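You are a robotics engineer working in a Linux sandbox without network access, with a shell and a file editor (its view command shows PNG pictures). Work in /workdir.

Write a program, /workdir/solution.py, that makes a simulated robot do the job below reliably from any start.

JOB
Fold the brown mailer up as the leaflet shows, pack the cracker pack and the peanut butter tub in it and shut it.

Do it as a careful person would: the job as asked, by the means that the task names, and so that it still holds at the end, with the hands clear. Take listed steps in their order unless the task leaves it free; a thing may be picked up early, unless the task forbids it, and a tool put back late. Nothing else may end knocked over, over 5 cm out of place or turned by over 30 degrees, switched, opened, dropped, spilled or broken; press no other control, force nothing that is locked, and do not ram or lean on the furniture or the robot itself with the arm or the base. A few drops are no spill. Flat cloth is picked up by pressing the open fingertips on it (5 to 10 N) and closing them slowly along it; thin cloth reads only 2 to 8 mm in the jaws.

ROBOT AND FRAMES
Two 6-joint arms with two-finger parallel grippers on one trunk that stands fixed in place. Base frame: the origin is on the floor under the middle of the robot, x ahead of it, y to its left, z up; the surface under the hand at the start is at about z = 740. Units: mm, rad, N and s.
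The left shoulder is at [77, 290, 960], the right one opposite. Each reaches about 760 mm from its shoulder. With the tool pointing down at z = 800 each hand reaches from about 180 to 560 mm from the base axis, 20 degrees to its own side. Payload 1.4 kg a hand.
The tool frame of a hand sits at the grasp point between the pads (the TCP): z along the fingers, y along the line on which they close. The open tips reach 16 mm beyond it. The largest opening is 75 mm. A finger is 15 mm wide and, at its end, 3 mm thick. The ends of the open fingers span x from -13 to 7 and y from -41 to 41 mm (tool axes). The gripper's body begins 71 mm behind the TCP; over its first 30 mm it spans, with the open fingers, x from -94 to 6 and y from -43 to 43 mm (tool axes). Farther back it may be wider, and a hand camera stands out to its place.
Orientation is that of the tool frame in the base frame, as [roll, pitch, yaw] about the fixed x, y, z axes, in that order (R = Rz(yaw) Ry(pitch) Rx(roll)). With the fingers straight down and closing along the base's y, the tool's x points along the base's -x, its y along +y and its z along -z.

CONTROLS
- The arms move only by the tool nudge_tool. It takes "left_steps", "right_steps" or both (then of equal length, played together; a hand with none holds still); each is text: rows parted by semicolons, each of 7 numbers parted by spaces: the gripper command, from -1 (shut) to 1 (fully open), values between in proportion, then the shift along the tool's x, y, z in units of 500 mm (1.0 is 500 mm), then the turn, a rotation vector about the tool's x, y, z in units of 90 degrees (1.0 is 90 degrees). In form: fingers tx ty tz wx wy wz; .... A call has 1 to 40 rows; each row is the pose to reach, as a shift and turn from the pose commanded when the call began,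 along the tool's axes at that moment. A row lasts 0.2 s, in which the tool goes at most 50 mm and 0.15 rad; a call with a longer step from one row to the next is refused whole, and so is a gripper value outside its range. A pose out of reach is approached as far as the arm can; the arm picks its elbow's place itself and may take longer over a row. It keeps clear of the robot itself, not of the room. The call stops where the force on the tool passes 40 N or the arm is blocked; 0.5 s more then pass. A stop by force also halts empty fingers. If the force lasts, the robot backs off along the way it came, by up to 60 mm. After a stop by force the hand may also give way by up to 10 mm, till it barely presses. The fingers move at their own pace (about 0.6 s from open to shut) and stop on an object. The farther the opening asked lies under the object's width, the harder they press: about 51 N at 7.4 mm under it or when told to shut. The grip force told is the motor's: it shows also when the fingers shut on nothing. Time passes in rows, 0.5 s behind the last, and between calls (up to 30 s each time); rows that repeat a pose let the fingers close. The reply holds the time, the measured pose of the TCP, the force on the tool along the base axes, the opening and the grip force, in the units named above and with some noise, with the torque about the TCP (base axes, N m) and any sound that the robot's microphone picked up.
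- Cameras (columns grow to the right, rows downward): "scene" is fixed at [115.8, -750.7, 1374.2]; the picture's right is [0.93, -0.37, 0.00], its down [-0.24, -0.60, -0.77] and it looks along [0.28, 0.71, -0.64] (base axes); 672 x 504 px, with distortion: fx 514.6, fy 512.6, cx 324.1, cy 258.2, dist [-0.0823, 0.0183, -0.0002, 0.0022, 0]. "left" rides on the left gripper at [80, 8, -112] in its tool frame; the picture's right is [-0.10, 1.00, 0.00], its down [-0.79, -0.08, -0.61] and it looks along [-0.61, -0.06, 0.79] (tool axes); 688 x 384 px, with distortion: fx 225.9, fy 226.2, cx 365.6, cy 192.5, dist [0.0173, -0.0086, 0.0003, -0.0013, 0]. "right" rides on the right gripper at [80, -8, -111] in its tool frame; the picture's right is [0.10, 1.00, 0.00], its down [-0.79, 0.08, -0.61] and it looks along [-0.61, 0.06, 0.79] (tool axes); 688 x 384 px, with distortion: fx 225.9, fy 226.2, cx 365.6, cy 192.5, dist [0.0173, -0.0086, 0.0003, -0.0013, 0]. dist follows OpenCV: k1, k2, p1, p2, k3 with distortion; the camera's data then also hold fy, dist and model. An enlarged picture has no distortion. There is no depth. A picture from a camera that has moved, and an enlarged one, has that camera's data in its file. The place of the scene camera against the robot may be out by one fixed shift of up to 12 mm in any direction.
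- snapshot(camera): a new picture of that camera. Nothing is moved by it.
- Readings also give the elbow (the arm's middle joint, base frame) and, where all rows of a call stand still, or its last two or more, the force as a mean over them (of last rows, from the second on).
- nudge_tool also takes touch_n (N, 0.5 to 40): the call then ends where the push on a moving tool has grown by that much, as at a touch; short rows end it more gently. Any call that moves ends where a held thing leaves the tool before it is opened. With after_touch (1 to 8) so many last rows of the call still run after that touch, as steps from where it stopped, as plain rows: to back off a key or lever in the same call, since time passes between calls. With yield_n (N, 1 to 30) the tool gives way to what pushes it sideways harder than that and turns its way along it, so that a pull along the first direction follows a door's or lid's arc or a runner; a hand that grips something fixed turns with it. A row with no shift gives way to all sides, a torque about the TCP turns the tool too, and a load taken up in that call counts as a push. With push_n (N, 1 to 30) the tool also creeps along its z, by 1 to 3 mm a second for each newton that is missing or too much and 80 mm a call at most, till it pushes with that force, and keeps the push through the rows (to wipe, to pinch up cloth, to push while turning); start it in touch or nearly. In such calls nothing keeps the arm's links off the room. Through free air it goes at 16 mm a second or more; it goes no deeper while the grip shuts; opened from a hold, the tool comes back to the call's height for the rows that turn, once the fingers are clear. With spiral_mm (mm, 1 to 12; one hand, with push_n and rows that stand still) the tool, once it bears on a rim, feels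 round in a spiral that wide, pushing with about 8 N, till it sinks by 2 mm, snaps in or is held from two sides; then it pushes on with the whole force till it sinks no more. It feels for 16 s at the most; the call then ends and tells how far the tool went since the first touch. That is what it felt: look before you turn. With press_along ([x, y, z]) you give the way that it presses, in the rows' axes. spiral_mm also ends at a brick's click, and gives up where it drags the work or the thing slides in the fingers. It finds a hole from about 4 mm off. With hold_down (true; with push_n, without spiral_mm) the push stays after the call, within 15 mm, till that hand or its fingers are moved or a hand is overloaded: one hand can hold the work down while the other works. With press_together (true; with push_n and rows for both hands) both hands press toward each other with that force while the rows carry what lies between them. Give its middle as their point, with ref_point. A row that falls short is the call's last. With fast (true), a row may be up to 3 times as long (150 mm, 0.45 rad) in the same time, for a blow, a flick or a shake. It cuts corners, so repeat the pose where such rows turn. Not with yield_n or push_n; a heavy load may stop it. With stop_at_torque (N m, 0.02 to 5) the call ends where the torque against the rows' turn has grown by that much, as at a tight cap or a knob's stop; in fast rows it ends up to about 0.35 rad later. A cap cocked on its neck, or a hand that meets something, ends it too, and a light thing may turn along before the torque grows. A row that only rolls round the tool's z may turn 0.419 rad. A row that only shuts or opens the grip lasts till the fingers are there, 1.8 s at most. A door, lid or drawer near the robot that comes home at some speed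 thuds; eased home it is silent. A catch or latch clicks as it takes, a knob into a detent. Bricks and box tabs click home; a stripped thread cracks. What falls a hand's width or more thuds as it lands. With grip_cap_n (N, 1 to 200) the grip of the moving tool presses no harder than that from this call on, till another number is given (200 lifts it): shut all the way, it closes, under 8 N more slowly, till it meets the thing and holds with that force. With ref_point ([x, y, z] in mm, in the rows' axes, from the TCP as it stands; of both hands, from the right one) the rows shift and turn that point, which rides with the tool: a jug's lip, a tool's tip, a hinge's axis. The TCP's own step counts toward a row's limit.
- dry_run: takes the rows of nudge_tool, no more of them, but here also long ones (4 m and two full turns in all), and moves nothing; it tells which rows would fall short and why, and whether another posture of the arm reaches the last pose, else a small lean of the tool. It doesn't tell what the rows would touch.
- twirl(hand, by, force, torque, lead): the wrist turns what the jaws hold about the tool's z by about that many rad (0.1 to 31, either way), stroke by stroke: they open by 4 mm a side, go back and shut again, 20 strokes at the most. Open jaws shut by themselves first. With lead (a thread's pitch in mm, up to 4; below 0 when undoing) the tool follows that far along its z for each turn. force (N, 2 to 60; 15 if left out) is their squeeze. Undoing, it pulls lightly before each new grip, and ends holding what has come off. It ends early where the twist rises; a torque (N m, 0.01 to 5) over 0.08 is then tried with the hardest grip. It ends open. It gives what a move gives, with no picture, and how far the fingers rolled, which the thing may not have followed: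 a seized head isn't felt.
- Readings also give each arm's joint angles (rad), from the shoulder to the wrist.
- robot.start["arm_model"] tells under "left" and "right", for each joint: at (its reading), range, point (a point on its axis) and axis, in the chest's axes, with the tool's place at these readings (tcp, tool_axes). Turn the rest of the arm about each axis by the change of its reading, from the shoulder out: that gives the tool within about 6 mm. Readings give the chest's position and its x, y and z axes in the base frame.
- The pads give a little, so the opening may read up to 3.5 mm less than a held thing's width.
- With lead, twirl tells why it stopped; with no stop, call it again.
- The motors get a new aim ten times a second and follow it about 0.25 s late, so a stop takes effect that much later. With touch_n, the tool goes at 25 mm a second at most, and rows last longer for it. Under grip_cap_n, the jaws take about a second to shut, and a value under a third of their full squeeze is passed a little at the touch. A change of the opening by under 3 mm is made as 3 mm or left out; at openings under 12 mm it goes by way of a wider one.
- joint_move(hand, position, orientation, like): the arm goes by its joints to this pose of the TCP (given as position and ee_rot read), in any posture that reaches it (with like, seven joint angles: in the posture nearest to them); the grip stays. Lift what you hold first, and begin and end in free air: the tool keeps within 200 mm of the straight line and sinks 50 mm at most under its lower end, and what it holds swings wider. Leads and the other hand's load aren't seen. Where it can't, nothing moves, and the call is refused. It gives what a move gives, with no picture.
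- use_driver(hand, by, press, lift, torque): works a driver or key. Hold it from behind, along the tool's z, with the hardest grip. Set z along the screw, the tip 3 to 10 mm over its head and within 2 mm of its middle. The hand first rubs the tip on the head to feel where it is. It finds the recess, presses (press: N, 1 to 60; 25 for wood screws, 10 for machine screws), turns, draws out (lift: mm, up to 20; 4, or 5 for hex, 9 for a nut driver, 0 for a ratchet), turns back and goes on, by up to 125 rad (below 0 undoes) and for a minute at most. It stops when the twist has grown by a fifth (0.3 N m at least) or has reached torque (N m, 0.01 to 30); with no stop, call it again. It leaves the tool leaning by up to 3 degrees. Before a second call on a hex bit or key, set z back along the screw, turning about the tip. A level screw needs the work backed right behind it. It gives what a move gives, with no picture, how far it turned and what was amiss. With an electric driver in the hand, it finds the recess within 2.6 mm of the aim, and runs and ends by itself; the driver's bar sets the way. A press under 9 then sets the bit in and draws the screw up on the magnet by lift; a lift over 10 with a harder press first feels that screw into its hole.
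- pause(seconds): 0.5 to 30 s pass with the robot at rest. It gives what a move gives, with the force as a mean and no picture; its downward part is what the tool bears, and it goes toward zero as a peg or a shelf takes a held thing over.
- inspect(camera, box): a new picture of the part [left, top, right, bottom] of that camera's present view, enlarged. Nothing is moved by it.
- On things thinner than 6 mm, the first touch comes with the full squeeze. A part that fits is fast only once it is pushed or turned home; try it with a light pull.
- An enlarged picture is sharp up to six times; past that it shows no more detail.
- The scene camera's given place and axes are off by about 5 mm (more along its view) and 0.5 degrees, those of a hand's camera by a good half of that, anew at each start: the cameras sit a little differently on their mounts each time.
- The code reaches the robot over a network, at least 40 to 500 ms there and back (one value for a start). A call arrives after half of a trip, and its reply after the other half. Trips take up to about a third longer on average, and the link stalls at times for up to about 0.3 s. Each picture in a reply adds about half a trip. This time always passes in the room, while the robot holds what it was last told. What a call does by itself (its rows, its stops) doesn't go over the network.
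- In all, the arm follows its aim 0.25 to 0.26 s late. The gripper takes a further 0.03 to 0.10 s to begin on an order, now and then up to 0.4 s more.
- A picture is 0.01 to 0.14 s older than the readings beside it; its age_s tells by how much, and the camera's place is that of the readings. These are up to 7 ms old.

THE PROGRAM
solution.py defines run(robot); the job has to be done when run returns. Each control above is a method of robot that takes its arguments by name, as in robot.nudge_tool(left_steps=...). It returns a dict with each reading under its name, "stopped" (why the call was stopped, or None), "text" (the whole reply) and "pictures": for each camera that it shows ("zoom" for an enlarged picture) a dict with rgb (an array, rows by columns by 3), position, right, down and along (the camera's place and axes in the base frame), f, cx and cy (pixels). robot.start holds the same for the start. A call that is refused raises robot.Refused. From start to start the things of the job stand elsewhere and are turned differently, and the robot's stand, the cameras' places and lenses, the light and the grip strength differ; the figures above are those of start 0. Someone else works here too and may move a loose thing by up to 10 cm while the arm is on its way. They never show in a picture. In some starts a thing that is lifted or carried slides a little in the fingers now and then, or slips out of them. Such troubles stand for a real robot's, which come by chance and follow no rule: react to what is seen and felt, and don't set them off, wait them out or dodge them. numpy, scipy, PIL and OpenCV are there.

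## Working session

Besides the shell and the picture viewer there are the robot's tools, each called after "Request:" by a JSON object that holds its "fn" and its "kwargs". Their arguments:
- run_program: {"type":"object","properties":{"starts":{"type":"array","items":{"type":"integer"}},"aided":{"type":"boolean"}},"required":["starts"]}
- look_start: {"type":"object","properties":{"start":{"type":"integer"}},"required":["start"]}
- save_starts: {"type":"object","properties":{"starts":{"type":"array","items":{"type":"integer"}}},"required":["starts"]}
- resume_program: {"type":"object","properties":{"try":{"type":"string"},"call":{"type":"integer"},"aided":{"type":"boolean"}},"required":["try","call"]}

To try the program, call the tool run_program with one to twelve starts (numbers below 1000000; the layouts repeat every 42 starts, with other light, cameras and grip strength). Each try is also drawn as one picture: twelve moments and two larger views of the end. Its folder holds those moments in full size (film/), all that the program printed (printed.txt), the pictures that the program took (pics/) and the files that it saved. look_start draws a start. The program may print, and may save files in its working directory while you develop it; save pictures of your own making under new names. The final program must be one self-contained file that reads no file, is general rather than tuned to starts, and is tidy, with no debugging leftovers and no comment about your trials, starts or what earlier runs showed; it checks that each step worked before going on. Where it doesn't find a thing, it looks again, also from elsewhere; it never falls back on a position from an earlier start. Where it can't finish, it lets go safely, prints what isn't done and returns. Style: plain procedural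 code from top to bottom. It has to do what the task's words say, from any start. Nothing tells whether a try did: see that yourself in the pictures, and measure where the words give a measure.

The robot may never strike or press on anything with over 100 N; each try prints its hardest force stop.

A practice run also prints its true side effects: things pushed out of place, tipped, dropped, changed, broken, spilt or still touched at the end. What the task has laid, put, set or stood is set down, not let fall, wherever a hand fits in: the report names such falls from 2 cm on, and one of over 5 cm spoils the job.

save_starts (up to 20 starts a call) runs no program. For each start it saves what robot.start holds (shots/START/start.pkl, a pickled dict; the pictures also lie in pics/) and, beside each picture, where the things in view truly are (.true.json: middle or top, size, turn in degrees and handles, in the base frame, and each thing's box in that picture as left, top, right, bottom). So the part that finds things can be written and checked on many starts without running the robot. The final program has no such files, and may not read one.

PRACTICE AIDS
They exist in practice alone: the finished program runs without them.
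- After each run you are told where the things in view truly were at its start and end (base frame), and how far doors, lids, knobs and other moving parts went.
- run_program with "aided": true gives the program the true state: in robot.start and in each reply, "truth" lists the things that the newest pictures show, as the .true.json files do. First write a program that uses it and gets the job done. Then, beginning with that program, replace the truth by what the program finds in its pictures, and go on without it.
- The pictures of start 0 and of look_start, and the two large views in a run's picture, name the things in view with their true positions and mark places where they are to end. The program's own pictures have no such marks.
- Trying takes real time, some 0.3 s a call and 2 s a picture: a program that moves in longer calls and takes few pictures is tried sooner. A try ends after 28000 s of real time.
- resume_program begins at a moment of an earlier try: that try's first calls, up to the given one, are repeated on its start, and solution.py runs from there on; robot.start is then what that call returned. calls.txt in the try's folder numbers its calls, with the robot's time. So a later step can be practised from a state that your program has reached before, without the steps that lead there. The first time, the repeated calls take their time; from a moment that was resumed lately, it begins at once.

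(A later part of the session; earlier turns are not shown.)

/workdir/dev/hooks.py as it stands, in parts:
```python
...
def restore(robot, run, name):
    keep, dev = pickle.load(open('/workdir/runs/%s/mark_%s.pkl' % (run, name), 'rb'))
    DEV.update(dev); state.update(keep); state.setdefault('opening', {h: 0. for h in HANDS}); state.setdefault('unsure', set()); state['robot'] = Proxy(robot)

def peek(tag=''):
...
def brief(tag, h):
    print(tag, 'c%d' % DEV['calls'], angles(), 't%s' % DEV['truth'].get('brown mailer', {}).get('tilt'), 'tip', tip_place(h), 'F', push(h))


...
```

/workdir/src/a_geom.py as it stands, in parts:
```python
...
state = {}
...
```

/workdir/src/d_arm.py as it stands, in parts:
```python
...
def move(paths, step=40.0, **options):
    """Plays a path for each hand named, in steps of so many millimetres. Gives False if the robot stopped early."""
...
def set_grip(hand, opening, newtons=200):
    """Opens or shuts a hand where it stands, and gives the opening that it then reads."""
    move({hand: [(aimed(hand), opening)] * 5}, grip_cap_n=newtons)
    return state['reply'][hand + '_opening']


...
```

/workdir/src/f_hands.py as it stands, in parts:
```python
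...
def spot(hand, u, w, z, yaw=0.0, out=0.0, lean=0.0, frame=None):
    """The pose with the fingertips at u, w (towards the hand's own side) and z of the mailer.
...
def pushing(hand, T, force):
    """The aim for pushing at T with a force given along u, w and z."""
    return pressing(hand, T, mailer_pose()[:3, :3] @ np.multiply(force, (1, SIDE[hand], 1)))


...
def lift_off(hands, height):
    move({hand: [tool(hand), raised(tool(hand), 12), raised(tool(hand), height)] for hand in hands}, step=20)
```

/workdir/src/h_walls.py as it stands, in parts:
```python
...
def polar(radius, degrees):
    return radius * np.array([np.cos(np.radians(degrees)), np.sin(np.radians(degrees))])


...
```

```bash
cd /workdir; cat src/h_walls.py dev/hooks.py dev/e1.py dev/build.sh
```

```text
# ---------------------------------------------------------------- raising flat panels

def polar(radius, degrees):
    return radius * np.array([np.cos(np.radians(degrees)), np.sin(np.radians(degrees))])


def about_crease(T, name, degrees):
    """T carried round with a panel as that is turned on by so many degrees."""
    _, point, axis, _ = PANELS[name]
    crease = mailer_pose() @ panel_poses(state['folds'])[name] @ pose((*point, CARD / 2))
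    return crease @ pose(rotation=spin(np.radians(degrees) * np.r_[axis, 0.0])) @ inverse(crease) @ T


def prise(hand, astride, name, degrees):
    """Lifts a flat panel: one finger presses behind its crease, the other grips its edge, and the wrist turns."""
    place = inverse(mailer_pose()) @ astride
    thumb = min((TIP + (0, 39, 0), TIP - (0, 39, 0)), key=lambda p: np.linalg.norm(carry(place, p)[:2]))
    move({hand: (raised(astride, 90), 75)})
    move({hand: raised(astride, 10)}, step=25)
    settle({hand: raised(astride, 8)}, 1.0)
    lag = (carry(aimed(hand), TIP) - carry(tool(hand), TIP)) * (1, 1, 0)
    move({hand: [pose(lag) @ astride, pressing(hand, astride, (0, 0, -18), 0.35 * thumb + 0.65 * TIP)]}, step=5)
    set_grip(hand, 50, 12)
    start = pose(carry(tool(hand), TIP) - carry(astride, TIP) + (0, 0, 2)) @ astride
    arc = [about_crease(start, name, angle) for angle in np.linspace(0, degrees, 10)]
    move({hand: [pressing(hand, T, (0, 0, -18), thumb) for T in arc]}, step=6)
    set_grip(hand, 75)
    move({hand: [tool(hand), raised(arc[-2], 22), raised(arc[4], 60), raised(astride, 100)]}, step=15)


def push_over(hand, at, crease, length, start, stiffness):
    """Takes a raised panel by its edge with the pad of one finger and folds it flat onto its neighbour.

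    at(s, z) is the hand's pose with the middle of its fingertips s out from the mailer's middle and z high;
    stiffness is the force at the edge for each degree that the crease is strained.
    """
    inward = carry(at(0, 0), TIP) - carry(at(1, 0), TIP)

    def pad_at(s, z, opening, force=(0, 0)):
        return pressing(hand, at(s - opening / 2, z), force[0] * inward - (0, 0, force[1])), opening

    overlap = min(15, length * np.sin(np.radians(start)) - 7)
    path = []
    for degrees in np.r_[np.linspace(start, 90, 8), 105, 120, 135, 150, 165, 176]:
        spring = stiffness * min(degrees - start, 11 + 0.4 * degrees) * (1 if degrees <= 90 else 1.3)
        force = polar(spring, degrees - 90) + polar(np.interp(degrees, (35, 70), (3.5, 0)), degrees)
        s, z = polar(length, degrees) + (1, -overlap) if degrees <= 90 else polar(length - 16, degrees) + (0, 3)
        path.append(pad_at(crease + s, z, np.interp(degrees, (25, 75), (70, 32)), force))
    s, z = polar(length, start) + (crease + 10, -overlap)
    move({hand: [pad_at(s, 95, 70), pad_at(s, z + 12, 70)]}, step=25)
    move({hand: [pad_at(s, z, 70)] + path}, step=7)
    flat = crease - length + 16
    move({hand: [pad_at(flat, 8, 32), pad_at(flat + 12, 40, 32), pad_at(crease + 8, 60, 50), pad_at(crease + 14, 100, 50)]}, step=15)


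def about_back_crease(T, degrees):
    crease = mailer_pose() @ pose((66.5, 0, CARD / 2))
    return crease @ pose(rotation=turn('y', -degrees)) @ inverse(crease) @ T


def on_back_ear(hand, wall, lean):
    """The hand astride a back ear, with the back wall at this angle."""
    u, z = polar(54, wall + 46) + (66.5, 1.5)
    return spot(hand, u, 105, z, lean=lean)


def take_back_ear(hand, lean):
    wall = state['folds'].get('back', 0.0)
    grasp = on_back_ear(hand, wall, lean)
    move({hand: (raised(grasp, 50), 36)})
    move({hand: grasp}, step=15)
    settle({hand: grasp})
    return set_grip(hand, 0) > 1.2


def turn_back_wall(hand, degrees, newtons):
    """Turns the wall by the ear that the hand holds; the table keeps the floor from turning along."""
    start, change = tool(hand), degrees - state['folds'].get('back', 0.0)
    move({hand: [pressing(hand, about_back_crease(start, angle), (0, 0, -newtons))
                 for angle in np.linspace(0, change + 3, 9)]}, step=6)
    state['folds']['back'] = degrees


def hold_floor(hand, newtons=25):
    hold = spot(hand, 30, 55, CARD, 90, 25)
    move({hand: (raised(hold, 110), 0)})
    press_down({hand: hold}, newtons)


def fold_front_wall(hand):
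    """Folds the front wall right over onto the floor, from where it springs back to upright."""
    def at(s, z):
        return spot(hand, -s, 65, z, 90, 25)

    push_over(hand, at, 66.5, 68, state['folds']['front'], 0.085)


def on_front_wall(hand, w):
    return spot(hand, -72.5, w, 42, 90, 27, 8)


def hold_front_wall(hand):
    grasp = on_front_wall(hand, 72)
    move({hand: [(raised(grasp, 60), 40), raised(grasp, 35)]})
    move({hand: grasp}, step=15)
    set_grip(hand, 0)
    move({hand: pressing(hand, tool(hand), (0, 0, -10))}, step=8)


def ear_jaws(hand, degrees, z=38):
    """One finger behind a front ear that stands at this angle, the other in front of the wall."""
    w, u = polar(42, degrees) + (105, -72) + polar(6, degrees - 90)
    front = min(u, -86)
    return spot(hand, (u + front) / 2, w, z, 90, 27, 4), u - front


def fold_front_ear(hand):
    """Sweeps a front ear round with one finger and squeezes it against the wall with the other."""
    start = state['folds'][hand + ' front ear'] - 22
    move({hand: [ear_jaws(hand, start, 100), ear_jaws(hand, start, 75)]}, step=30)
    move({hand: [ear_jaws(hand, degrees) for degrees in np.linspace(start, 165, 12)] + [(on_front_wall(hand, 64), 20)]}, step=8)
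    return set_grip(hand, 0)


def leave_front_ear(hand):
    move({hand: [(on_front_wall(hand, 64), 0)] + [(on_front_wall(hand, 64), 22)] * 3})
    move({hand: [ear_jaws(hand, degrees) for degrees in (165, 150, 130, 110, 90, 70)] + [ear_jaws(hand, 70, 100)]}, step=12)

# ================================================================ development only
import pickle, os, time, sys
np.set_printoptions(precision=1, suppress=True, linewidth=220)
DEV = {'calls': 0, 'truth': {}, 'n': 0, 'minmargin': 9, 'force': 0}
SHORT = {'front wall': 'front', 'back wall': 'back', 'lid': 'lid', 'tuck flap': 'flap'}
for _h in HANDS:
    SHORT.update({_h + ' front ear': _h + ' front ear', _h + ' back ear': _h + ' back ear', _h + ' outer wall': _h + ' outer',
                  _h + ' wall top': _h + ' top', _h + ' inner wall': _h + ' inner', _h + ' lid wing': _h + ' wing'})
ABBR = {n: (n[0].upper() if n != 'flap' else 'T') if ' ' not in n else ''.join(w[0] for w in n.split()) for n in NAMES[1:]}

def note_truth(r):
    t = r.get('truth')
    if isinstance(t, dict): t = t['things']
    DEV['fresh'] = {}
    for x in t or []:
        n = x['name'].replace('brown mailer ', '')
        DEV['truth'][SHORT.get(n, n)] = DEV['fresh'][SHORT.get(n, n)] = x

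class Proxy:
    def __init__(self, robot):
        self.robot = robot; self.start = robot.start; self.Refused = robot.Refused; note_truth(robot.start)
    def __getattr__(self, name):
        def call(**kw):
            r = getattr(self.robot, name)(**kw); DEV['calls'] += 1
            note_truth(r); trace(r)
            open('texts.txt', 'a').write('#%d %s\n%s\n' % (DEV['calls'], name, r['text'][:1800]))
            if r.get('stopped'): print('  STOP call', DEV['calls'], r['stopped'][:150])
            if 'out of reach' in r['text']: print('  REACH call', DEV['calls'], [l[:200] for l in r['text'].split('\n') if 'reach' in l])
            for l in r['text'].split('\n'):
                if any(w in l.lower() for w in ('click', 'thud', 'sound', 'heard')): print('  SOUND call', DEV['calls'], l[:150])
            return r
        return call

def true_folds():
    return {n: DEV['truth'][n]['now'] for n in NAMES[1:] if n in DEV['truth']}

def true_place():
    m = DEV['truth'].get('brown mailer')
    return np.array([m['centre'][0], m['centre'][1], (m['yaw'] + 270) % 360 - 180]) if m else np.full(3, np.nan)

def angles():
    return ' '.join('%s%s%.0f' % (ABBR[n], '=' if n in DEV['fresh'] else '~', a) for n, a in true_folds().items() if abs(a) >= 1.5)

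def show(tag='', *hands):
    m = DEV['truth'].get('brown mailer', {})
    print(tag, 'c%d' % DEV['calls'], 'box', true_place(), ('tilt %s' % m['tilt']) if m.get('tilt') else '', angles(), *[(h[0] + str(tip_place(h))) for h in hands])

def use_truth():
    forget_mailer(true_place(), (.5, .5, .3)); state['folds'] = true_folds()

def mark(name):
    keep = {k: v for k, v in state.items() if k != 'robot'}
    keep['reply'] = {k: v for k, v in keep['reply'].items() if k != 'pictures'}
    pickle.dump((keep, DEV), open('mark_%s.pkl' % name, 'wb'))
    print('MARK', name, 'call', DEV['calls'], 't=%.0f' % state['reply']['time'])

def restore(robot, run, name):
    keep, dev = pickle.load(open('/workdir/runs/%s/mark_%s.pkl' % (run, name), 'rb'))
    DEV.update(dev); state.update(keep); state.setdefault('opening', {h: 0. for h in HANDS}); state.setdefault('unsure', set()); state['robot'] = Proxy(robot)

def peek(tag=''):
    if 'scene' not in DEV:
        c = state['robot'].snapshot(camera='scene')['pictures']['scene']; DEV['scene'] = {k: v for k, v in c.items() if k != 'rgb'}
    c = DEV['scene']
    p = carry(mailer_pose(), (20, 0, 70)) - c['position']; z = p @ c['along']
    x, y, w = c['cx'] + c['f'] * (p @ c['right']) / z, c['cy'] + c['f'] * (p @ c['down']) / z, c['f'] * 270 / z
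    state['robot'].inspect(camera='scene', box=[int(max(0, x - w)), int(max(0, y - .75 * w)), int(min(672, x + w)), int(min(504, y + .75 * w))])
    show('PEEK ' + tag)

def overlay(view, T, folds):
    im = view['rgb'].copy(); hid = view['hidden'] > .5; im[hid] = im[hid] * .7 + np.array([0, 0, 60])
    e = edges_in_view(view, T, folds)
    if len(e[0]):
        for p, q in zip(place_edges(view, e, T, folds)[2], edge_support(view, T, folds)[0]):
            cv2.circle(im, (int(p[0] * 16), int(p[1] * 16)), 12, (0, 255, 0) if q > .4 else (255, 0, 255), -1, cv2.LINE_AA, 4)
    return im

_open_view, _absorb, _match_view, _reading_for, _move = open_view, absorb, match_view, reading_for, move
def open_view(picture, camera):
    view = _open_view(picture, camera); view['call'] = DEV['calls']
    keep = {k: v for k, v in state.items() if k != 'robot'}
    keep['reply'] = {k: v for k, v in keep['reply'].items() if k != 'pictures'}
    pickle.dump((keep, camera, DEV['truth'], list(DEV['fresh'])), open('view_%03d.pkl' % DEV['calls'], 'wb'))
    return view

def match_view(view, *a, **k):
    m = _match_view(view, *a, **k); m['view'] = view
    return m

def report(m, tag):
    v = m['view']; tf = true_folds()
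    cv2.imwrite('fit_%03d.jpg' % v['call'], overlay(v, m['pose'], m['folds'])[:, :, ::-1])
    if DEV.get('quiet') and tag == 'ok': return
    print('  look %d %s %s sup %.2f surp %.0f est-true' % (v['call'], v['camera'], tag, m['support'], m['surprise']), state['x'][66:] - true_place(),
          ' '.join('%s=%.0f(%.0f)' % (ABBR[n], m['folds'][n], tf.get(n, np.nan)) for n in m['doubts']))

def absorb(m):
    _absorb(m); report(m, 'ok')

def reading_for(hand, T):
    DEV['minmargin'] = min(DEV['minmargin'], joint_margin(hand, T))
    if DEV['minmargin'] == joint_margin(hand, T): DEV['worst'] = (hand, joints_for(hand, T))
    return _reading_for(hand, T)

def move(*a, **k):
    DEV['minmargin'] = 9
    r = _move(*a, **k)
    if DEV['minmargin'] < .03: print('  LIMIT call', DEV['calls'], DEV['worst'][0], np.round(DEV['worst'][1], 2).tolist(), 'in', sys._getframe(1).f_code.co_name, sys._getframe(1).f_lineno)
    return r


def trace(r):
    if 'left_position' in r: DEV['last'] = {k: v for k, v in r.items() if k.startswith(('left_', 'right_'))}
    if 'last' not in DEV: return
    r = DEV['last']
    T = {h: true_tool(h, pose(r[h + '_position'], Rotation.from_euler('xyz', r[h + '_ee_rot']).as_matrix())) for h in HANDS}
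    with open('trace.pkl', 'ab') as f:
        pickle.dump((DEV['calls'], DEV['truth'], list(DEV['fresh']), T, {h: r[h + '_opening'] for h in HANDS}, state['x'][66:].copy()), f)

def lag(h):
    return (carry(inverse(mailer_pose()) @ aimed(h), TIP) * (1, SIDE[h], 1) - tip_place(h))

def push(h):
    """Force at the tip (mailer axes u, w, z) reckoned from the joints' lag."""
    q = joints_for(h, reading(h)); T, p, ax = arm_chain(h, q)
    J = np.cross(ax, (carry(T, TIP) - p) / 1000); tau = JOINT_STIFFNESS * (joints_for(h, state['command'][h]) - q)
    W = 1 / np.array([.2, .45, .25, .03, .05, .04])
    return mailer_pose()[:3, :3].T @ np.linalg.lstsq(J * W[:, None], tau * W, rcond=None)[0] * (1, SIDE[h], 1)

def showf(tag, h):
    show(tag, h); print('      lag', lag(h), 'F', push(h))

def brief(tag, h):
    print(tag, 'c%d' % DEV['calls'], angles(), 't%s' % DEV['truth'].get('brown mailer', {}).get('tilt'), 'tip', tip_place(h), 'F', push(h))


def resync(h):
    T = state['command'][h]
    state['reply'] = state['robot'].joint_move(hand=h, position=T[:3, 3].tolist(), orientation=Rotation.from_matrix(T[:3, :3]).as_euler('xyz').tolist())

def jaws(hand,w,z,opening,out,lean,u=0):
    w,z=polar(opening/2,-out)+(w,z)
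    return spot(hand,u,w,z,0,out,lean),opening

def run(robot):
    restore(robot,'041_start16','kept')
    h='right'
    P=lambda u,w,z:(spot(h,u,w,z,0,10,20),0)
    move({h:[P(-28,150,110),P(-28,75,100),P(-28,75,42)]},step=20)
    move({h:[P(-28,105,42),P(-36,126,42),P(-28,100,42),P(-28,80,42),P(-28,80,100),P(-20,200,110)]},step=8); brief('ear',h)
    mark('kept')
    move({h:[jaws(h,268,90,0,35,5),jaws(h,262,22,0,35,5)]},step=25)
    move({h:[jaws(h,*k) for k in [(245,9,0,35,5),(236,12,0,35,5),(230,35,10,35,10),(215,65,40,35,15),(195,92,60,35,25),(165,110,75,35,30),(125,119,75,35,30),(88,117,75,35,30),(65,102,75,35,30)]]},step=8)
    mark('up')
    for k in [(55,76,68,25,30),(55,62,62,20,30),(59,50,56,15,30),(65,40,48,10,30),(73,31,40,7,30),(82,25,30,3,30),(92,21,20,0,30)]:
        move({h:jaws(h,*k)},step=8); brief(k[:2],h)
        if push(h)[2]<-14: break
    peek()
    print(set_grip(h,0)); brief('sq',h)
    peek()
#!/bin/bash
cd /workdir; cat src/*.py dev/hooks.py dev/${1:-e1}.py > solution.py; python3 -c "import ast;ast.parse(open('solution.py').read())"
```

```bash
cd /workdir; cat src/c_vision.py src/e_look.py src/g_survey.py; cat dev/draw.py dev/tips.py
```

```text
# ---------------------------------------------------------------- pictures

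def given_pose(picture):
    axes = np.array([picture['right'], picture['down'], picture['along']]).T
    return pose(picture['position'], Rotation.from_matrix(axes).as_matrix())


def prepare(picture):
    """A picture without distortion, with its camera pose, log colours and the slopes of brightness and hue."""
    K = np.array([[picture['f'], 0, picture['cx']], [0, picture.get('fy', picture['f']), picture['cy']], [0, 0, 1.0]])
    rgb = np.ascontiguousarray(picture['rgb'])
    if picture.get('dist') is not None:
        rgb = cv2.undistort(rgb, K, np.array(picture['dist'], float))
    log = np.log(cv2.GaussianBlur(rgb.astype(np.float32), (0, 0), 0.8) + 6)
    hue = log[..., 0] - log[..., 2]
    hidden = cv2.dilate(np.uint8(rgb.max(2) == 0), np.ones((5, 5)))
    layers = [log.mean(2), cv2.GaussianBlur(hue, (0, 0), 0.8)]
    slopes = [cv2.Sobel(a, cv2.CV_32F, dx, 1 - dx, scale=1 / 8) for a in layers for dx in (1, 0)]
    return {'rgb': rgb, 'K': K, 'pose': given_pose(picture), 'log': log, 'hue': hue,
            'hidden': hidden.astype(np.float32), 'slopes': np.dstack(slopes)}


def hide(view, parts, margin):
    """Marks the pixels covered by convex pieces, given in the camera's frame, as hidden."""
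    mask = np.zeros(view['hidden'].shape, np.uint8)
    for corners in parts:
        if corners[:, 2].min() > 8:
            cv2.fillConvexPoly(mask, cv2.convexHull(np.int32(np.clip(pixels(view, corners), -9000, 9000))), 1)
    view['hidden'] = np.maximum(view['hidden'], cv2.dilate(mask, np.ones((2 * margin + 1,) * 2)))


def pixels(view, points):
    """Pixels of points given in the camera's frame."""
    p = points @ view['K'].T
    return p[..., :2] / np.maximum(p[..., 2:], 1.0)


def sample(image, where, outside=0.0):
    where = np.asarray(where, np.float32)
    grid = where if where.ndim == 3 else where[:, None]
    values = cv2.remap(image, grid, None, cv2.INTER_LINEAR, borderValue=(outside,) * 4)
    return values if where.ndim == 3 else values[:, 0]


def edge_strength(view, where, normal):
    """From 0 to 1: how clearly the picture has an edge across normal at these pixels."""
    g = sample(view['slopes'], where)
    nx, ny = normal[:, :1], normal[:, 1:]
    across = np.hypot((g[..., 0] * nx + g[..., 1] * ny) / 0.05, (g[..., 2] * nx + g[..., 3] * ny) / 0.025)
    along = np.hypot((g[..., 0] * ny - g[..., 1] * nx) / 0.05, (g[..., 2] * ny - g[..., 3] * nx) / 0.025)
    clear = np.maximum(across - 1.5 * along, 0) ** 2
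    return clear / (1 + clear) * (1 - sample(view['hidden'], where, 1.0))


def place_edges(view, edges, mailer, folds):
    """Edge points in the mailer's and the camera's frame, their pixels, and their normals in the picture."""
    panel, points, tangents = edges
    poses = panel_poses(folds)
    stack = np.array([poses[n] for n in NAMES])[panel]
    inside = np.einsum('nij,nj->ni', stack[:, :3, :3], points) + stack[:, :3, 3]
    seen = carry(mailer, inside)
    where = pixels(view, seen)
    along = pixels(view, seen + np.einsum('nij,nj->ni', stack[:, :3, :3], tangents) @ mailer[:3, :3].T) - where
    scale = np.maximum(np.linalg.norm(along, axis=1), 1e-9)
    return inside, seen, where, along[:, ::-1] * (1, -1) / scale[:, None], np.minimum(scale, 1.5), poses


def edges_in_view(view, mailer, folds, only=None):
    edges = visible_edges(inverse(mailer)[:3, 3], folds)
    seen, where = place_edges(view, edges, mailer, folds)[1:3]
    keep = (seen[:, 2] > 20) & (sample(view['hidden'], where, 1.0) < 0.5)
    if only is not None:
        keep &= np.isin(edges[0], [NAMES.index(n) for n in only])
    return [a[keep] for a in edges]


def edge_support(view, mailer, folds, only=None, slack=1.5):
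    """Edge strength met by each visible rim point, the weight of each and its panel."""
    edges = edges_in_view(view, mailer, folds, only)
    if not len(edges[0]):
        return np.zeros(0), np.zeros(0), edges[0]
    where, normal, scale = place_edges(view, edges, mailer, folds)[2:5]
    offsets = np.linspace(-slack, slack, 5)[None, :, None]
    return edge_strength(view, where[:, None] + offsets * normal[:, None], normal).max(1), scale, edges[0]


def fit_mailer(view, mailer, folds, free, prior, start, widths=(5, 3, 2, 1.3, 1), only=None):
    """Draws the mailer's rims onto the picture's edges.

    mailer is its expected pose in the camera's frame, free the creases that may change, prior the information
    matrix of the shift, turn and crease angles (degrees). Gives the pose, the folds and the picture's information.
    """
    x = np.array(start, float)
    moved = np.array([[hangs_on(n, crease) for crease in free] for n in NAMES], float).reshape(len(NAMES), -1)
    information = np.zeros_like(prior)

    def current():
        return mailer @ untwist(x), {**folds, **{n: folds.get(n, 0.0) + d for n, d in zip(free, x[6:])}}

    for width in widths:
        edges = edges_in_view(view, *current(), only)
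        if len(edges[0]) < 20:
            break
        offsets = np.arange(-3 * width - 1, 3 * width + 1.01, max(0.5, width / 6))
        for _ in range(3):
            T, now = current()
            inside, seen, where, normal, scale, poses = place_edges(view, edges, T, now)
            strength = edge_strength(view, where[:, None] + offsets[None, :, None] * normal[:, None], normal)
            bell = np.exp(-0.5 * (offsets / width) ** 2)
            belief = strength ** 2 * bell
            total = belief.sum(1) + 1e-9
            shift = belief @ offsets / total
            weight = scale * total / (total + 0.03 * bell.sum()) / (4 * (1 + 0.25 * width ** 2))
            slope = normal * np.diag(view['K'])[:2] / seen[:, 2:]
            slope = np.c_[slope, -(slope * seen[:, :2]).sum(1) / seen[:, 2]] @ T[:3, :3]
            columns = [slope, np.cross(inside, slope)]
            for j, name in enumerate(free):
                axis = poses[name][:3, :3] @ np.r_[PANELS[name][2], 0.0]
                arm = inside - carry(poses[name], np.r_[PANELS[name][1], CARD / 2])
                columns.append((np.radians(np.cross(axis, arm) * slope).sum(1) * moved[edges[0], j])[:, None])
            J = np.hstack(columns)
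            information = J.T @ (J * weight[:, None])
            x += 1.3 * np.linalg.solve(information + prior, J.T @ (weight * shift) - prior @ x)
    return *current(), information


def edge_maps(view, blur):
    """Blurred edge strength for eight directions, stacked one under the other."""
    if ('maps', blur) not in view:
        g, maps = view['slopes'], []
        for a in np.arange(8) * np.pi / 8:
            nx, ny = np.float32([np.cos(a), np.sin(a)])
            across = np.hypot((g[..., 0] * nx + g[..., 1] * ny) / 0.05, (g[..., 2] * nx + g[..., 3] * ny) / 0.025)
            along = np.hypot((g[..., 0] * ny - g[..., 1] * nx) / 0.05, (g[..., 2] * ny - g[..., 3] * nx) / 0.025)
            clear = np.maximum(across - 1.5 * along, 0) ** 2
            strength = (clear / (1 + clear)) ** 2 * (1 - view['hidden'])
            near = cv2.GaussianBlur(cv2.dilate(strength, np.ones((3, 3))), (0, 0), blur)
            maps.append(near - cv2.GaussianBlur(near, (0, 0), 4 * blur))
        view['maps', blur] = maps
    return view['maps', blur]


def rate_poses(view, mailer, folds, changes, blur):
    """How well the rims meet edges for each change of the mailer's pose (in the mailer's frame)."""
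    edges = [a[::2] for a in visible_edges(inverse(mailer)[:3, 3], folds)]
    inside, _, _, normal, scale, _ = place_edges(view, edges, mailer, folds)
    direction = np.int32(np.round(np.arctan2(normal[:, 1], normal[:, 0]) * 8 / np.pi)) % 8
    poses, score = mailer @ np.asarray(changes), np.zeros(len(changes))
    for k, image in enumerate(edge_maps(view, blur)):
        points = inside[direction == k]
        if len(points):
            seen = points @ poses[:, :3, :3].transpose(0, 2, 1) + poses[:, None, :3, 3]
            score += sample(image, pixels(view, seen)) @ scale[direction == k]
    return score


def best_few(scores, places, count, distance):
    chosen = []
    for k in np.argsort(-scores):
        if all(np.linalg.norm(places[k] - places[j]) > distance for j in chosen):
            chosen.append(k)
            if len(chosen) == count:
                break
    return chosen


# ---------------------------------------------------------------- keeping track of the mailer

def mailer_pose(x=None):
    east, north, heading = (state['x'] if x is None else x)[BLOCK['mailer']]
    return pose((east, north, TABLE), spin([0, 0, np.radians(heading)]))


def camera_pose(view, x=None):
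    x, camera = state['x'] if x is None else x, view['camera']
    if camera == 'scene':
        return view['pose'] @ untwist(x[BLOCK['scene']] * MM_DEG)
    mount = state['mount'][camera]
    return true_tool(camera, view['pose'] @ inverse(mount), x) @ mount @ untwist(x[BLOCK[camera]][24:] * MM_DEG)


def mailer_in(view, x=None):
    return inverse(camera_pose(view, x)) @ mailer_pose(x)


def arm_parts(hand):
    """Convex pieces of a whole arm, in the base frame."""
    T = tool(hand)
    points = arm_chain(hand, joints_for(hand, T))[1]
    cube = np.array([(a, b, c) for a in (-1, 1) for b in (-1, 1) for c in (-1, 1)]) * 38.0
    links = [np.vstack([a + cube, b + cube]) for a, b in zip(points[:4], points[1:5])]
    return [carry(T, part) for part in hand_parts(state['reply'][hand + '_opening'])] + links


def open_view(picture, camera):
    """A prepared picture in which the robot's own parts are marked as hidden."""
    view = dict(prepare(picture), camera=camera)
    back = inverse(camera_pose(view))
    for hand in HANDS:
        if hand == camera:
            mount = inverse(state['mount'][hand])
            parts = [carry(mount, part) for part in hand_parts(state['reply'][hand + '_opening'])]
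        else:
            parts = [carry(back, part) for part in arm_parts(hand)]
        hide(view, parts, int(view['K'][0, 0] / (32 if hand == camera else 100)))
    return view


def take_view(camera):
    return open_view(state['robot'].snapshot(camera=camera)['pictures'][camera], camera)


def expectation(view):
    """The mailer's expected pose in the camera's frame, its slopes by the estimate, and the covariance of its error."""
    x, expected = state['x'], mailer_in(view)
    slopes = np.zeros((6, len(x)))
    for k in np.r_[BLOCK[view['camera']], BLOCK['mailer']]:
        slopes[:, k] = twist(inverse(expected) @ mailer_in(view, x + 0.01 * (np.arange(len(x)) == k))) / 0.01
    noise = np.diag((np.array([0.4, 0.4, 0.4, 0.05, 0.05, 0.05]) * MM_DEG) ** 2)
    if view['camera'] != 'scene':
        wrist = np.vstack([np.cross(np.eye(3), -inverse(expected)[:3, 3]).T, np.eye(3)])
        noise += wrist @ wrist.T * np.radians(0.2) ** 2
    return expected, slopes, slopes @ state['P'] @ slopes.T + noise


def search_poses(view, expected, folds, spread, count=3):
    """The few most promising shifts and turns of the mailer within a wide spread."""
    root, random = np.linalg.cholesky(spread), state['random']
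    points, shrink = random.normal(size=(3000, 6)) * 1.2, 0.3
    for blur in (7, 4, 2):
        changes = np.tile(np.eye(4), (len(points), 1, 1))
        changes[:, :3, 3], changes[:, :3, :3] = points @ root.T[:, :3], Rotation.from_rotvec(points @ root.T[:, 3:]).as_matrix()
        scores = rate_poses(view, expected, folds, changes, blur)
        scores = scores / (abs(scores).max() + 1e-9) - 0.006 * (points ** 2).sum(1)
        if blur > 2:
            points = np.repeat(points[np.argsort(-scores)[:40]], 40, axis=0) + shrink * random.normal(size=(1600, 6))
            shrink *= 0.4
    return points[best_few(scores, points, count, 0.6)] @ root.T


def match_view(view, doubts=None):
    """Fits the mailer to a view. doubts: the creases to be measured, each with the spread of its angle."""
    doubts, folds = doubts or {}, state['folds']
    expected, slopes, spread = expectation(view)
    prior = np.diag(np.r_[np.zeros(6), [d ** -2.0 for d in doubts.values()]])
    prior[:6, :6] = np.linalg.inv(spread)
    blur = view['K'][0, 0] * np.sqrt(np.trace(spread[:3, :3])) / np.linalg.norm(expected[:3, 3])
    starts = [np.zeros(6)] + (list(search_poses(view, expected, folds, spread)) if blur > 4 else [])
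    matches = []
    for start in starts:
        found, angles, information = fit_mailer(view, expected, folds, list(doubts), prior,
                                                np.r_[start, np.zeros(len(doubts))])
        strength, weight, panel = edge_support(view, found, angles)
        change = twist(inverse(expected) @ found)
        surprise = change @ prior[:6, :6] @ change
        matches.append({'score': strength @ weight - 0.5 * surprise, 'support': strength @ weight / (weight.sum() + 10),
                        'surprise': surprise, 'pose': found, 'folds': angles, 'change': change, 'slopes': slopes,
                        'spread': spread, 'left_over': np.linalg.inv(information + prior), 'doubts': doubts})
    return max(matches, key=lambda match: match['score'])


def absorb(match):
    """Takes a match into the estimate."""
    gain = state['P'] @ match['slopes'].T @ np.linalg.inv(match['spread'])
    state['x'] = state['x'] + gain @ match['change']
    state['P'] = state['P'] - gain @ (match['spread'] - match['left_over'][:6, :6]) @ gain.T
    state['folds'] = match['folds']


def loosen(shift, degrees):
    """The mailer may have moved by about this much."""
    block = BLOCK['mailer']
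    state['P'][block, block] += np.diag([shift ** 2, shift ** 2, degrees ** 2])


def forget_mailer(place, spread):
    block = BLOCK['mailer']
    state['x'][block], state['P'][block], state['P'][:, block] = place, 0, 0
    state['P'][block, block] = np.diag(np.square(spread))


def search_blank(view):
    """The best match of the flat blank anywhere in front of the robot, and the place that it started from."""
    grid = np.array([(x, y) for x in range(230, 500, 10) for y in range(-230, 231, 10)], float)
    found = []
    for heading in range(-56, 57, 7):
        forget_mailer((360, 0, heading), (1, 1, 1))
        changes = inverse(mailer_pose()) @ [pose((x, y, TABLE), mailer_pose()[:3, :3]) for x, y in grid]
        scores = rate_poses(view, mailer_in(view), {}, changes, 6)
        found += [(scores[k], *grid[k], heading) for k in best_few(scores, grid, 3, 35)]
    found = np.array(found)
    matches = []
    for k in best_few(found[:, 0], found[:, 1:] * (1, 1, 3), 5, 40):
        forget_mailer(found[k, 1:], (18, 18, 5))
        matches.append((match_view(view), found[k, 1:]))
    return max(matches, key=lambda pair: pair[0]['score'])

# ---------------------------------------------------------------- finding and placing the blank

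def look(camera, doubts=None):
    match = match_view(take_view(camera), doubts)
    good = match['support'] > 0.33 and match['surprise'] < 40
    if good:
        absorb(match)
    return good


def find_blank():
    table = pose((0, 0, TABLE))
    for x, y, yaw in ((330, 130, 35), (300, 200, 60), (380, 110, 15)):
        move({hand: (spot(hand, x, y, 170, yaw, frame=table), 0) for hand in HANDS})
        views = [take_view(camera) for camera in HANDS]
        match, place = max((search_blank(view) for view in views), key=lambda pair: pair[0]['score'])
        forget_mailer(place, (18, 18, 5))
        absorb(match)
        checks = [match_view(view) for view in views]
        if min(check['support'] for check in checks) > 0.3:
            for view in views:
                absorb(match_view(view))
            return
        state['x'][:60], state['P'] = np.r_[ARM_MEAN, ARM_MEAN], np.diag(np.r_[ARM_SPREAD, ARM_SPREAD, np.ones(9)] ** 2)
    raise Failure('the mailer was not found')


def survey(poses):
    """Looks at the flat blank from several poses, which also tells how far off the arms' readings are."""
    for u, w, z, yaw, out, lean in poses:
        frame = pose(mailer_pose()[:3, 3])
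        move({hand: within_reach(hand, spot(hand, u, w, z, yaw, out, lean, frame)) for hand in HANDS})
        for hand in HANDS:
            look(hand)


def slide_mailer(goal, holds, newtons=4.0):
    """Drags the mailer under both hands' fingertips to goal (x, y, turn)."""
    start = state['x'][BLOCK['mailer']].copy()
    frames = [pose((x, y, TABLE), turn('z', heading)) for x, y, heading in np.linspace(start, goal, 6)]
    paths = {}
    for hand in HANDS:
        u, w, yaw, out = holds
        places = [carry(frame, (u, SIDE[hand] * w, CARD)) for frame in frames]
        paths[hand] = [within_reach(hand, spot(hand, 0, 0, 0, yaw, out, frame=pose(place))) for place in places]
    move({hand: raised(path[0], 60) for hand, path in paths.items()})
    press_down({hand: path[0] for hand, path in paths.items()}, newtons)
    pulls = {hand: carry(path[-1], TIP) - carry(path[-2], TIP) for hand, path in paths.items()}
    move({hand: [pressing(hand, T, newtons * (0.6 * pulls[hand] / (np.linalg.norm(pulls[hand]) + 0.5) - (0, 0, 1)))
                 for T in path[1:]] for hand, path in paths.items()}, step=12)
    tips = [carry(tool(hand), TIP) for hand in HANDS]
    lift_off(HANDS, 60)
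    across = tips[0] - tips[1]
    heading = np.arctan2(-across[0], across[1])
    centre = np.mean(tips, 0)[:2] - holds[0] * np.array([np.cos(heading), np.sin(heading)])
    forget_mailer((*centre, np.degrees(heading)), (7, 7, 2.5))
"""python3 dev/draw.py RUN call[,call..] [views]  -> /tmp/a.png (true state from several sides)"""
import sys; sys.path.insert(0,'/workdir/dev')
from tools import *
from scipy.spatial import ConvexHull
g=lib('f'); globals().update({k:v for k,v in g.items() if not k.startswith('__')})
VIEWS={'r':(-90,8),'l':(90,8),'f':(180,12),'t':(180,89.9),'q':(-135,30),'p':(135,30),'b':(-40,30)}
def faces_of(T,folds,tools,openings,goods=()):
    F=[]; P=panel_poses(folds)
    for k,n in enumerate(NAMES):
        o=np.array(PANELS[n][3],float); A=T@P[n]
        lo,hi=carry(A,np.c_[o,np.zeros(len(o))]),carry(A,np.c_[o,np.full(len(o),3.)])
        tint=np.array([0,0,0]) if ' ' not in n else np.array([0,35,0]) if 'ear' in n else np.array([0,0,70]) if 'wing' in n else np.array([25,0,0])
        F+=[(lo,np.array([190,120,50])+tint),(hi,np.array([200,185,160])+tint)]+[(np.array([lo[i-1],lo[i],hi[i],hi[i-1]]),np.array([70,40,10])) for i in range(len(o))]
    def solid(p,c):
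        h=ConvexHull(p,qhull_options='QJ'); F.extend((p[s],np.array(c)) for s in h.simplices)
    for h,A in tools.items():
        for p in hand_parts(openings[h]): solid(carry(A,p),(90,130,220) if h=='left' else (220,90,90))
    for p,c in goods: solid(p,c)
    return F
def render(F,az,el,centre,scale=.85,size=(420,300)):
    az,el=np.radians([az,el]); d=np.array([np.cos(az)*np.cos(el),np.sin(az)*np.cos(el),np.sin(el)])
    r=np.array([-np.sin(az),np.cos(az),0]); up=np.cross(d,r); W,H=size[0]*2,size[1]*2
    im=np.full((H,W,3),245,np.uint8); Z=np.full((H,W),-1e9,np.float32); I=np.zeros((H,W),np.int32)
    for k,(p,c) in enumerate(F):
        q=np.c_[(p-centre)@r*scale*2+W/2,-(p-centre)@up*scale*2+H/2,(p-centre)@d]
        n=np.cross(p-p[0],np.roll(p,-1,0)-p[0]).sum(0); n/=np.linalg.norm(n)+1e-9
        if abs(n@d)<2e-3: continue
        x0,y0=np.clip(q[:,:2].min(0).astype(int),0,(W,H)); x1,y1=np.clip(q[:,:2].max(0).astype(int)+2,0,(W,H))
        if x1<=x0 or y1<=y0: continue
        m=np.zeros((y1-y0,x1-x0),np.uint8); cv2.fillPoly(m,[np.int32((q[:,:2]-(x0,y0))*8)],1,shift=3)
        a=np.linalg.lstsq(np.c_[q[:,:2],np.ones(len(q))],q[:,2],rcond=None)[0]
        z=np.clip(a[0]*np.arange(x0,x1)[None]+a[1]*np.arange(y0,y1)[:,None]+a[2],q[:,2].min(),q[:,2].max())
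        w=(m>0)&(z>Z[y0:y1,x0:x1]); Z[y0:y1,x0:x1][w]=z[w]
        im[y0:y1,x0:x1][w]=np.clip(c*(.6+.45*abs(n@(.6*d+.5*up+.3*r))),0,255)
    return cv2.resize(im,size,interpolation=cv2.INTER_AREA)
PIV={'front':(-66.5,0),'back':(66.5,0),'lid':(135.5,0),'flap':(264,0)}
for h,s in SIDE.items(): PIV.update({h+' outer':(0,s*108.3),h+' top':(0,s*177.3),h+' inner':(0,s*184.1),h+' front ear':(-101,s*105),h+' back ear':(101,s*105)})
def true_scene(truth,fresh):
    folds={n:truth[n]['now'] for n in NAMES[1:] if n in truth}; m=truth['brown mailer']
    T=pose((*m['centre'][:2],740),turn('z',m['yaw']+90))
    if m.get('tilt') or 'brown mailer' not in fresh:
        P=panel_poses(folds); ns=[n for n in PIV if n in fresh]
        if len(ns)>=4:
            a=np.array([carry(P[n],(*PIV[n],1.5)) for n in ns]); b=np.array([truth[n]['pivot'] for n in ns])
            R=Rotation.align_vectors(b-b.mean(0),a-a.mean(0))[0].as_matrix(); T=pose(b.mean(0)-R@a.mean(0),R)
    goods=[]
    for n,c in (('cracker pack',(30,60,160)),('peanut butter tub',(240,140,20))):
        if n in truth:
            t=truth[n]; s=np.array(t['size'])/2
            p=np.array([(a,b,z) for a in(-1,1) for b in(-1,1) for z in(-1,1)] if 'pack' in n else [(np.cos(a),np.sin(a),z) for a in np.arange(12)*np.pi/6 for z in(-1,1)])*s
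            goods.append((carry(pose(t['centre'],turn('z',t['yaw'])),p),c))
    return T,folds,goods
def read_trace(run):
    out={}; f=open(glob.glob('/workdir/runs/%s*/trace.pkl'%run)[0],'rb')
    while True:
        try: t=pickle.load(f); out[t[0]]=t
        except EOFError: return out
if __name__=='__main__':
    tr=read_trace(sys.argv[1]); views=sys.argv[3] if len(sys.argv)>3 else 'rq'; scale=float(sys.argv[4]) if len(sys.argv)>4 else .8; ims=[];lab=[]
    for c in map(int,sys.argv[2].split(',')):
        _,truth,fresh,tools,op,_=tr[c]; T,folds,goods=true_scene(truth,fresh); F=faces_of(T,folds,tools,op,goods)
        for v in views: ims.append(render(F,*VIEWS[v],carry(T,eval(sys.argv[5]) if len(sys.argv)>5 else (50,0,90)),scale)); lab.append('%d %s'%(c,v))
    sheet(ims,len(views) if len(views)>1 else 3,labels=lab)
import sys; sys.path.insert(0,'/workdir/dev')
from draw import *
tr=read_trace(sys.argv[1])
for c in range(int(sys.argv[2]),int(sys.argv[3])+1):
    if c not in tr: continue
    _,truth,fresh,tools,op,x=tr[c]
    M=pose((x[0],x[1],740),turn('z',x[2])); m=truth.get('brown mailer',{})
    print(c,*[(carry(inverse(M)@tools[h],TIP)*(1,SIDE[h],1)) for h in HANDS],list(op.values()),m.get('centre'),m.get('yaw'),m.get('tilt'),{n:truth[n]['now'] for n in NAMES[1:] if n in fresh and abs(truth[n]['now'])>1.5})
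```

```bash
cd /workdir; ls runs/043_start16 runs/043_start16/pics | head -60; cat runs/043_start16/printed.txt; ls start0/pics pics
```

```text
runs/043_start16:
calls.txt
film
film.png
mark_kept.pkl
mark_up.pkl
pics
printed.txt
solution.py
texts.txt
trace.pkl

runs/043_start16/pics:
197_right.json
197_right.png
211_scene.json
211_scene.png
212_zoom.json
212_zoom.png
214_zoom.json
214_zoom.png
ear c155 F=77 B=92 L~-6 lfe=102 lbe=90 li=18 rfe=71 rbe~90 ri=18 t0 tip [-21.3 200.8 109. ] F [-0.1 -0.1  0.8]
MARK kept call 155 t=307
MARK up call 157 t=316
(55, 76) c158 F~77 B=92 L~-5 lfe=102 lbe=90 li~18 rfe=89 rbe=90 ro=89 rt=13 ri=76 rw=-4 t0 tip [ 5.3 87.4 69.4] F [ 3.1 -3.2 -6.8]
(55, 62) c159 F~77 B=92 L~-5 lfe=102 lbe=90 li~18 rfe=90 rbe=90 ro=90 rt=12 ri=89 rw=-3 t0 tip [ 7.9 82.2 61.1] F [ 3.3 -2.3 -7.9]
(59, 50) c160 F~77 B=92 L~-5 lfe=102 lbe=90 li~18 rfe=91 rbe=90 ro=90 rt=11 ri=110 rw=-2 t0 tip [ 8.5 86.8 51.8] F [ 2.1 -1.9 -6. ]
(65, 40) c161 F~77 B=92 L~-5 lfe=102 lbe=90 li~18 rfe=91 rbe=91 ro=90 rt=11 ri=115 rw=-2 t0 tip [ 8.1 85.7 45.7] F [ 1.2 -0.5 -4.6]
(73, 31) c162 F~77 B=92 L~-5 lfe=102 lbe=90 li~18 rfe=90 rbe=91 ro=90 rt=17 ri=117 rw=-2 t0 tip [ 8.4 89.  43.2] F [  5.   -1.4 -11.3]
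(82, 25) c163 F~77 B=91 L~-5 lfe=102 lbe=90 li~18 rfe=90 rbe=91 ro=90 rt=22 ri=118 rw=-2 t0 tip [ 8.5 91.  41.8] F [  5.6  -0.6 -12.4]
(92, 21) c164 F~77 B=91 L~-5 lfe=102 lbe=90 li~18 rfe=90 rbe=91 ro=90 rt=32 ri=118 rw=-2 t0 tip [ 8.7 94.5 40.6] F [  7.5  -0.4 -15.6]
PEEK  c166 box [367. -52.   7.]  F~77 B=91 L~-5 lfe=102 lbe=90 li~18 rfe=90 rbe=91 ro=90 rt=33 ri=117 rw=-2
16.0
sq c167 F~77 B=91 L~-5 lfe=102 lbe=90 li~18 rfe=90 rbe=91 ro=90 rt=47 ri=119 t0 tip [  8.6 100.3  40.2] F [  7.7  -1.3 -16.4]
PEEK  c168 box [367. -52.   7.]  F~77 B=91 L~-5 lfe=102 lbe=90 li~18 rfe=90 rbe=90 ro=90 rt=48 ri=119
pics:

start0/pics:
000_left.json
000_left.png
000_right.json
000_right.png
000_scene.json
000_scene.png
```

View /workdir/runs/043_start16/pics/214_zoom.png

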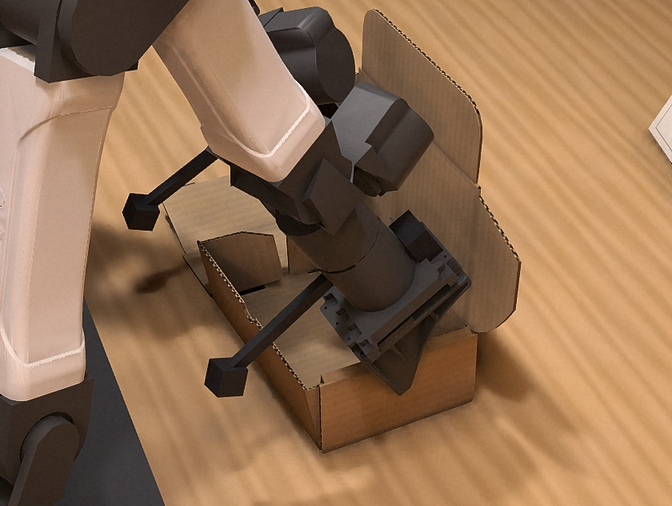

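```bash
cd /workdir; python3 dev/draw.py 043 157,160,167 fq 1.6 "(0,-70,60)"; tail -c 2500 runs/043_start16/texts.txt
```

```text
[-3.096, 0.545, -3.005]
left_wrist_force: [2.3, -0.3, 12.9]
left_wrist_torque: [0.07, 0.38, -0.01]
left_opening: 2.3
left_grip_force: 54.9
left_joint angles: [0.789, 0.494, 0.0, 2.046, 0.216, 1.967, 0.834]
left_elbow: [161.8, 197.0, 1193.0]
right_position: [373.2, -143.5, 793.6]
right_ee_rot: [3.037, 0.563, -3.047]
right_wrist_force: [-8.5, -5.5, 14.6]
right_wrist_torque: [0.24, 0.08, -0.15]
right_opening: 35.7
right_grip_force: 39.1
right_joint angles: [0.471, 0.288, 0.0, 2.4, -0.11, 1.67, 0.318]
right_elbow: [144.9, -256.9, 1212.8]
right joints allow a turn about the tool's z of: [1.745, -2.443]
chest position: [-0.3, -0.1, 960.0]
chest axes: [[1.0, 0.0, 0.0004], [0.0, 1.0, 0.0], [-0.0004, 0.0, 1.0]]
#164 nudge_tool
time: 323.4
left_position: [363.6, 42.7, 791.5]
left_ee_rot: [-3.096, 0.545, -3.005]
left_wrist_force: [1.3, 0.3, 15.9]
left_wrist_torque: [0.03, 0.38, 0.0]
left_opening: 2.3
left_grip_force: 55.3
left_joint angles: [0.789, 0.494, 0.0, 2.046, 0.216, 1.967, 0.834]
left_elbow: [161.8, 197.0, 1193.0]
right_position: [373.6, -146.1, 792.4]
right_ee_rot: [3.11, 0.564, -3.01]
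right_wrist_force: [-7.6, -4.7, 13.6]
right_wrist_torque: [0.25, 0.12, -0.15]
right_opening: 28.1
right_grip_force: 45.9
right_joint angles: [0.496, 0.3, 0.0, 2.381, -0.08, 1.733, 0.311]
right_elbow: [146.0, -252.9, 1212.1]
right joints allow a turn about the tool's z of: [1.745, -2.443]
chest position: [-0.3, -0.1, 960.0]
chest axes: [[1.0, 0.0, 0.0005], [0.0, 1.0, 0.0], [-0.0005, 0.0, 1.0]]
#165 snapshot
taken
#166 inspect
2.58 times; it has an f, cx and cy of its own
#167 nudge_tool
time: 326.0
left_position: [363.7, 42.7, 791.5]
left_ee_rot: [-3.096, 0.545, -3.005]
left_wrist_force: [-0.7, 0.5, 18.0]
left_mean force: [1.43, -0.2, 15.63]
left_wrist_torque: [-0.05, 0.2, 0.04]
left_opening: 2.3
left_grip_force: 54.9
left_joint angles: [0.789, 0.492, 0.0, 2.046, 0.216, 1.967, 0.834]
left_elbow: [161.8, 197.0, 1193.0]
right_position: [374.2, -151.5, 792.0]
right_ee_rot: [-3.14, 0.564, -2.998]
right_wrist_force: [-5.5, -3.8, 9.5]
right_mean force: [-6.32, -3.33, 15.37]
right_wrist_torque: [0.34, -0.03, -0.08]
right_opening: 16.0
right_grip_force: 51.9
right_joint angles: [0.494, 0.3, 0.0, 2.379, -0.072, 1.758, 0.3]
right_elbow: [146.0, -254.0, 1212.2]
right joints allow a turn about the tool's z of: [1.745, -2.443]
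chest position: [-0.3, -0.1, 960.0]
chest axes: [[1.0, 0.0, 0.0005], [0.0, 1.0, 0.0], [-0.0005, 0.0, 1.0]]
#168 inspect
2.58 times; it has an f, cx and cy of its own
```

View /tmp/a.png

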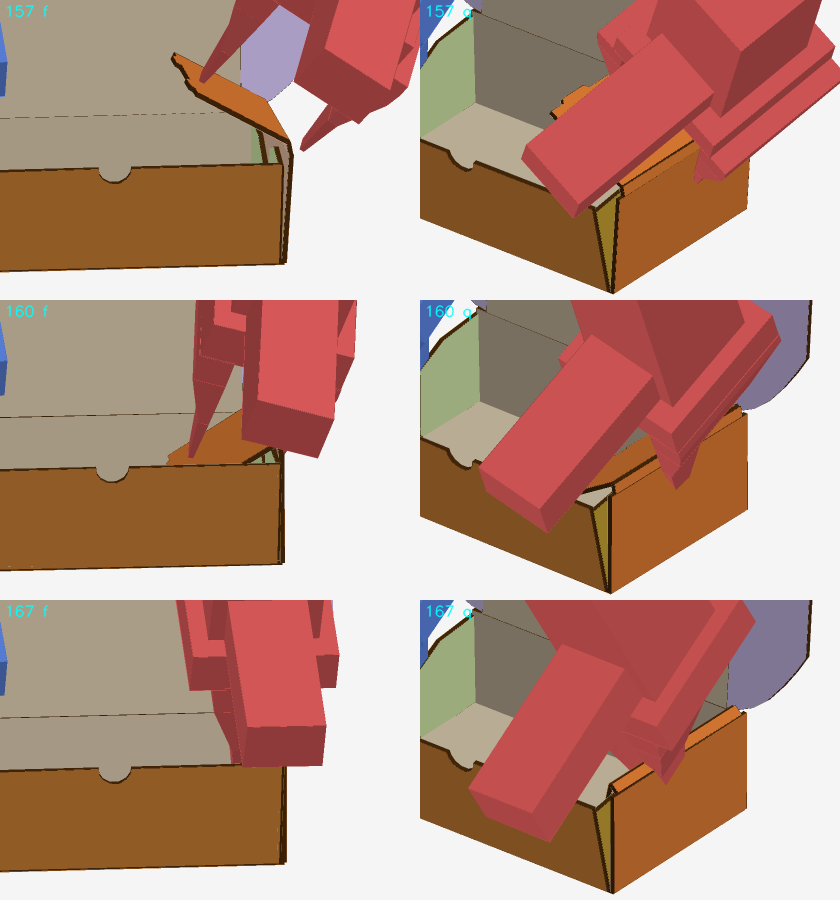

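```bash
cd /workdir; cat > dev/e1.py <<'EOF'

def jaws(hand,w,z,opening,out,lean,u=0,down=0):
    w,z=polar(opening/2,-out)+(w,z)
    return pushing(hand,spot(hand,u,w,z,0,out,lean),(0,0,-down)),opening

def run(robot):
    restore(robot,'043_start16','up')
    h='right'
    move({h:[jaws(h,*k) for k in [(55,76,68,25,30),(55,62,64,20,30),(59,50,58,12,30,0,2)]]},step=8,grip_cap_n=9); brief('a',h)
    for k in [(66,40,50,5,30,0,4),(73,31,42,0,30,0,7),(82,25,32,-3,30,0,10),(92,21,20,-5,30,0,12),(100,18,8,-5,30,0,14),(103,18,0,-3,30,0,14)]:
        move({h:jaws(h,*k)},step=6); brief(k[:2],h); print('    ',state['reply'][h+'_opening'],state['reply'][h+'_grip_force'])
    peek()
    print(set_grip(h,0,20)); brief('sq20',h)
    print(set_grip(h,0)); brief('sq',h)
    print(set_grip(h,40)); brief('open',h)
    lift_off([h],90)
    peek()
EOF
dev/build.sh
```

```text
(no output)
```

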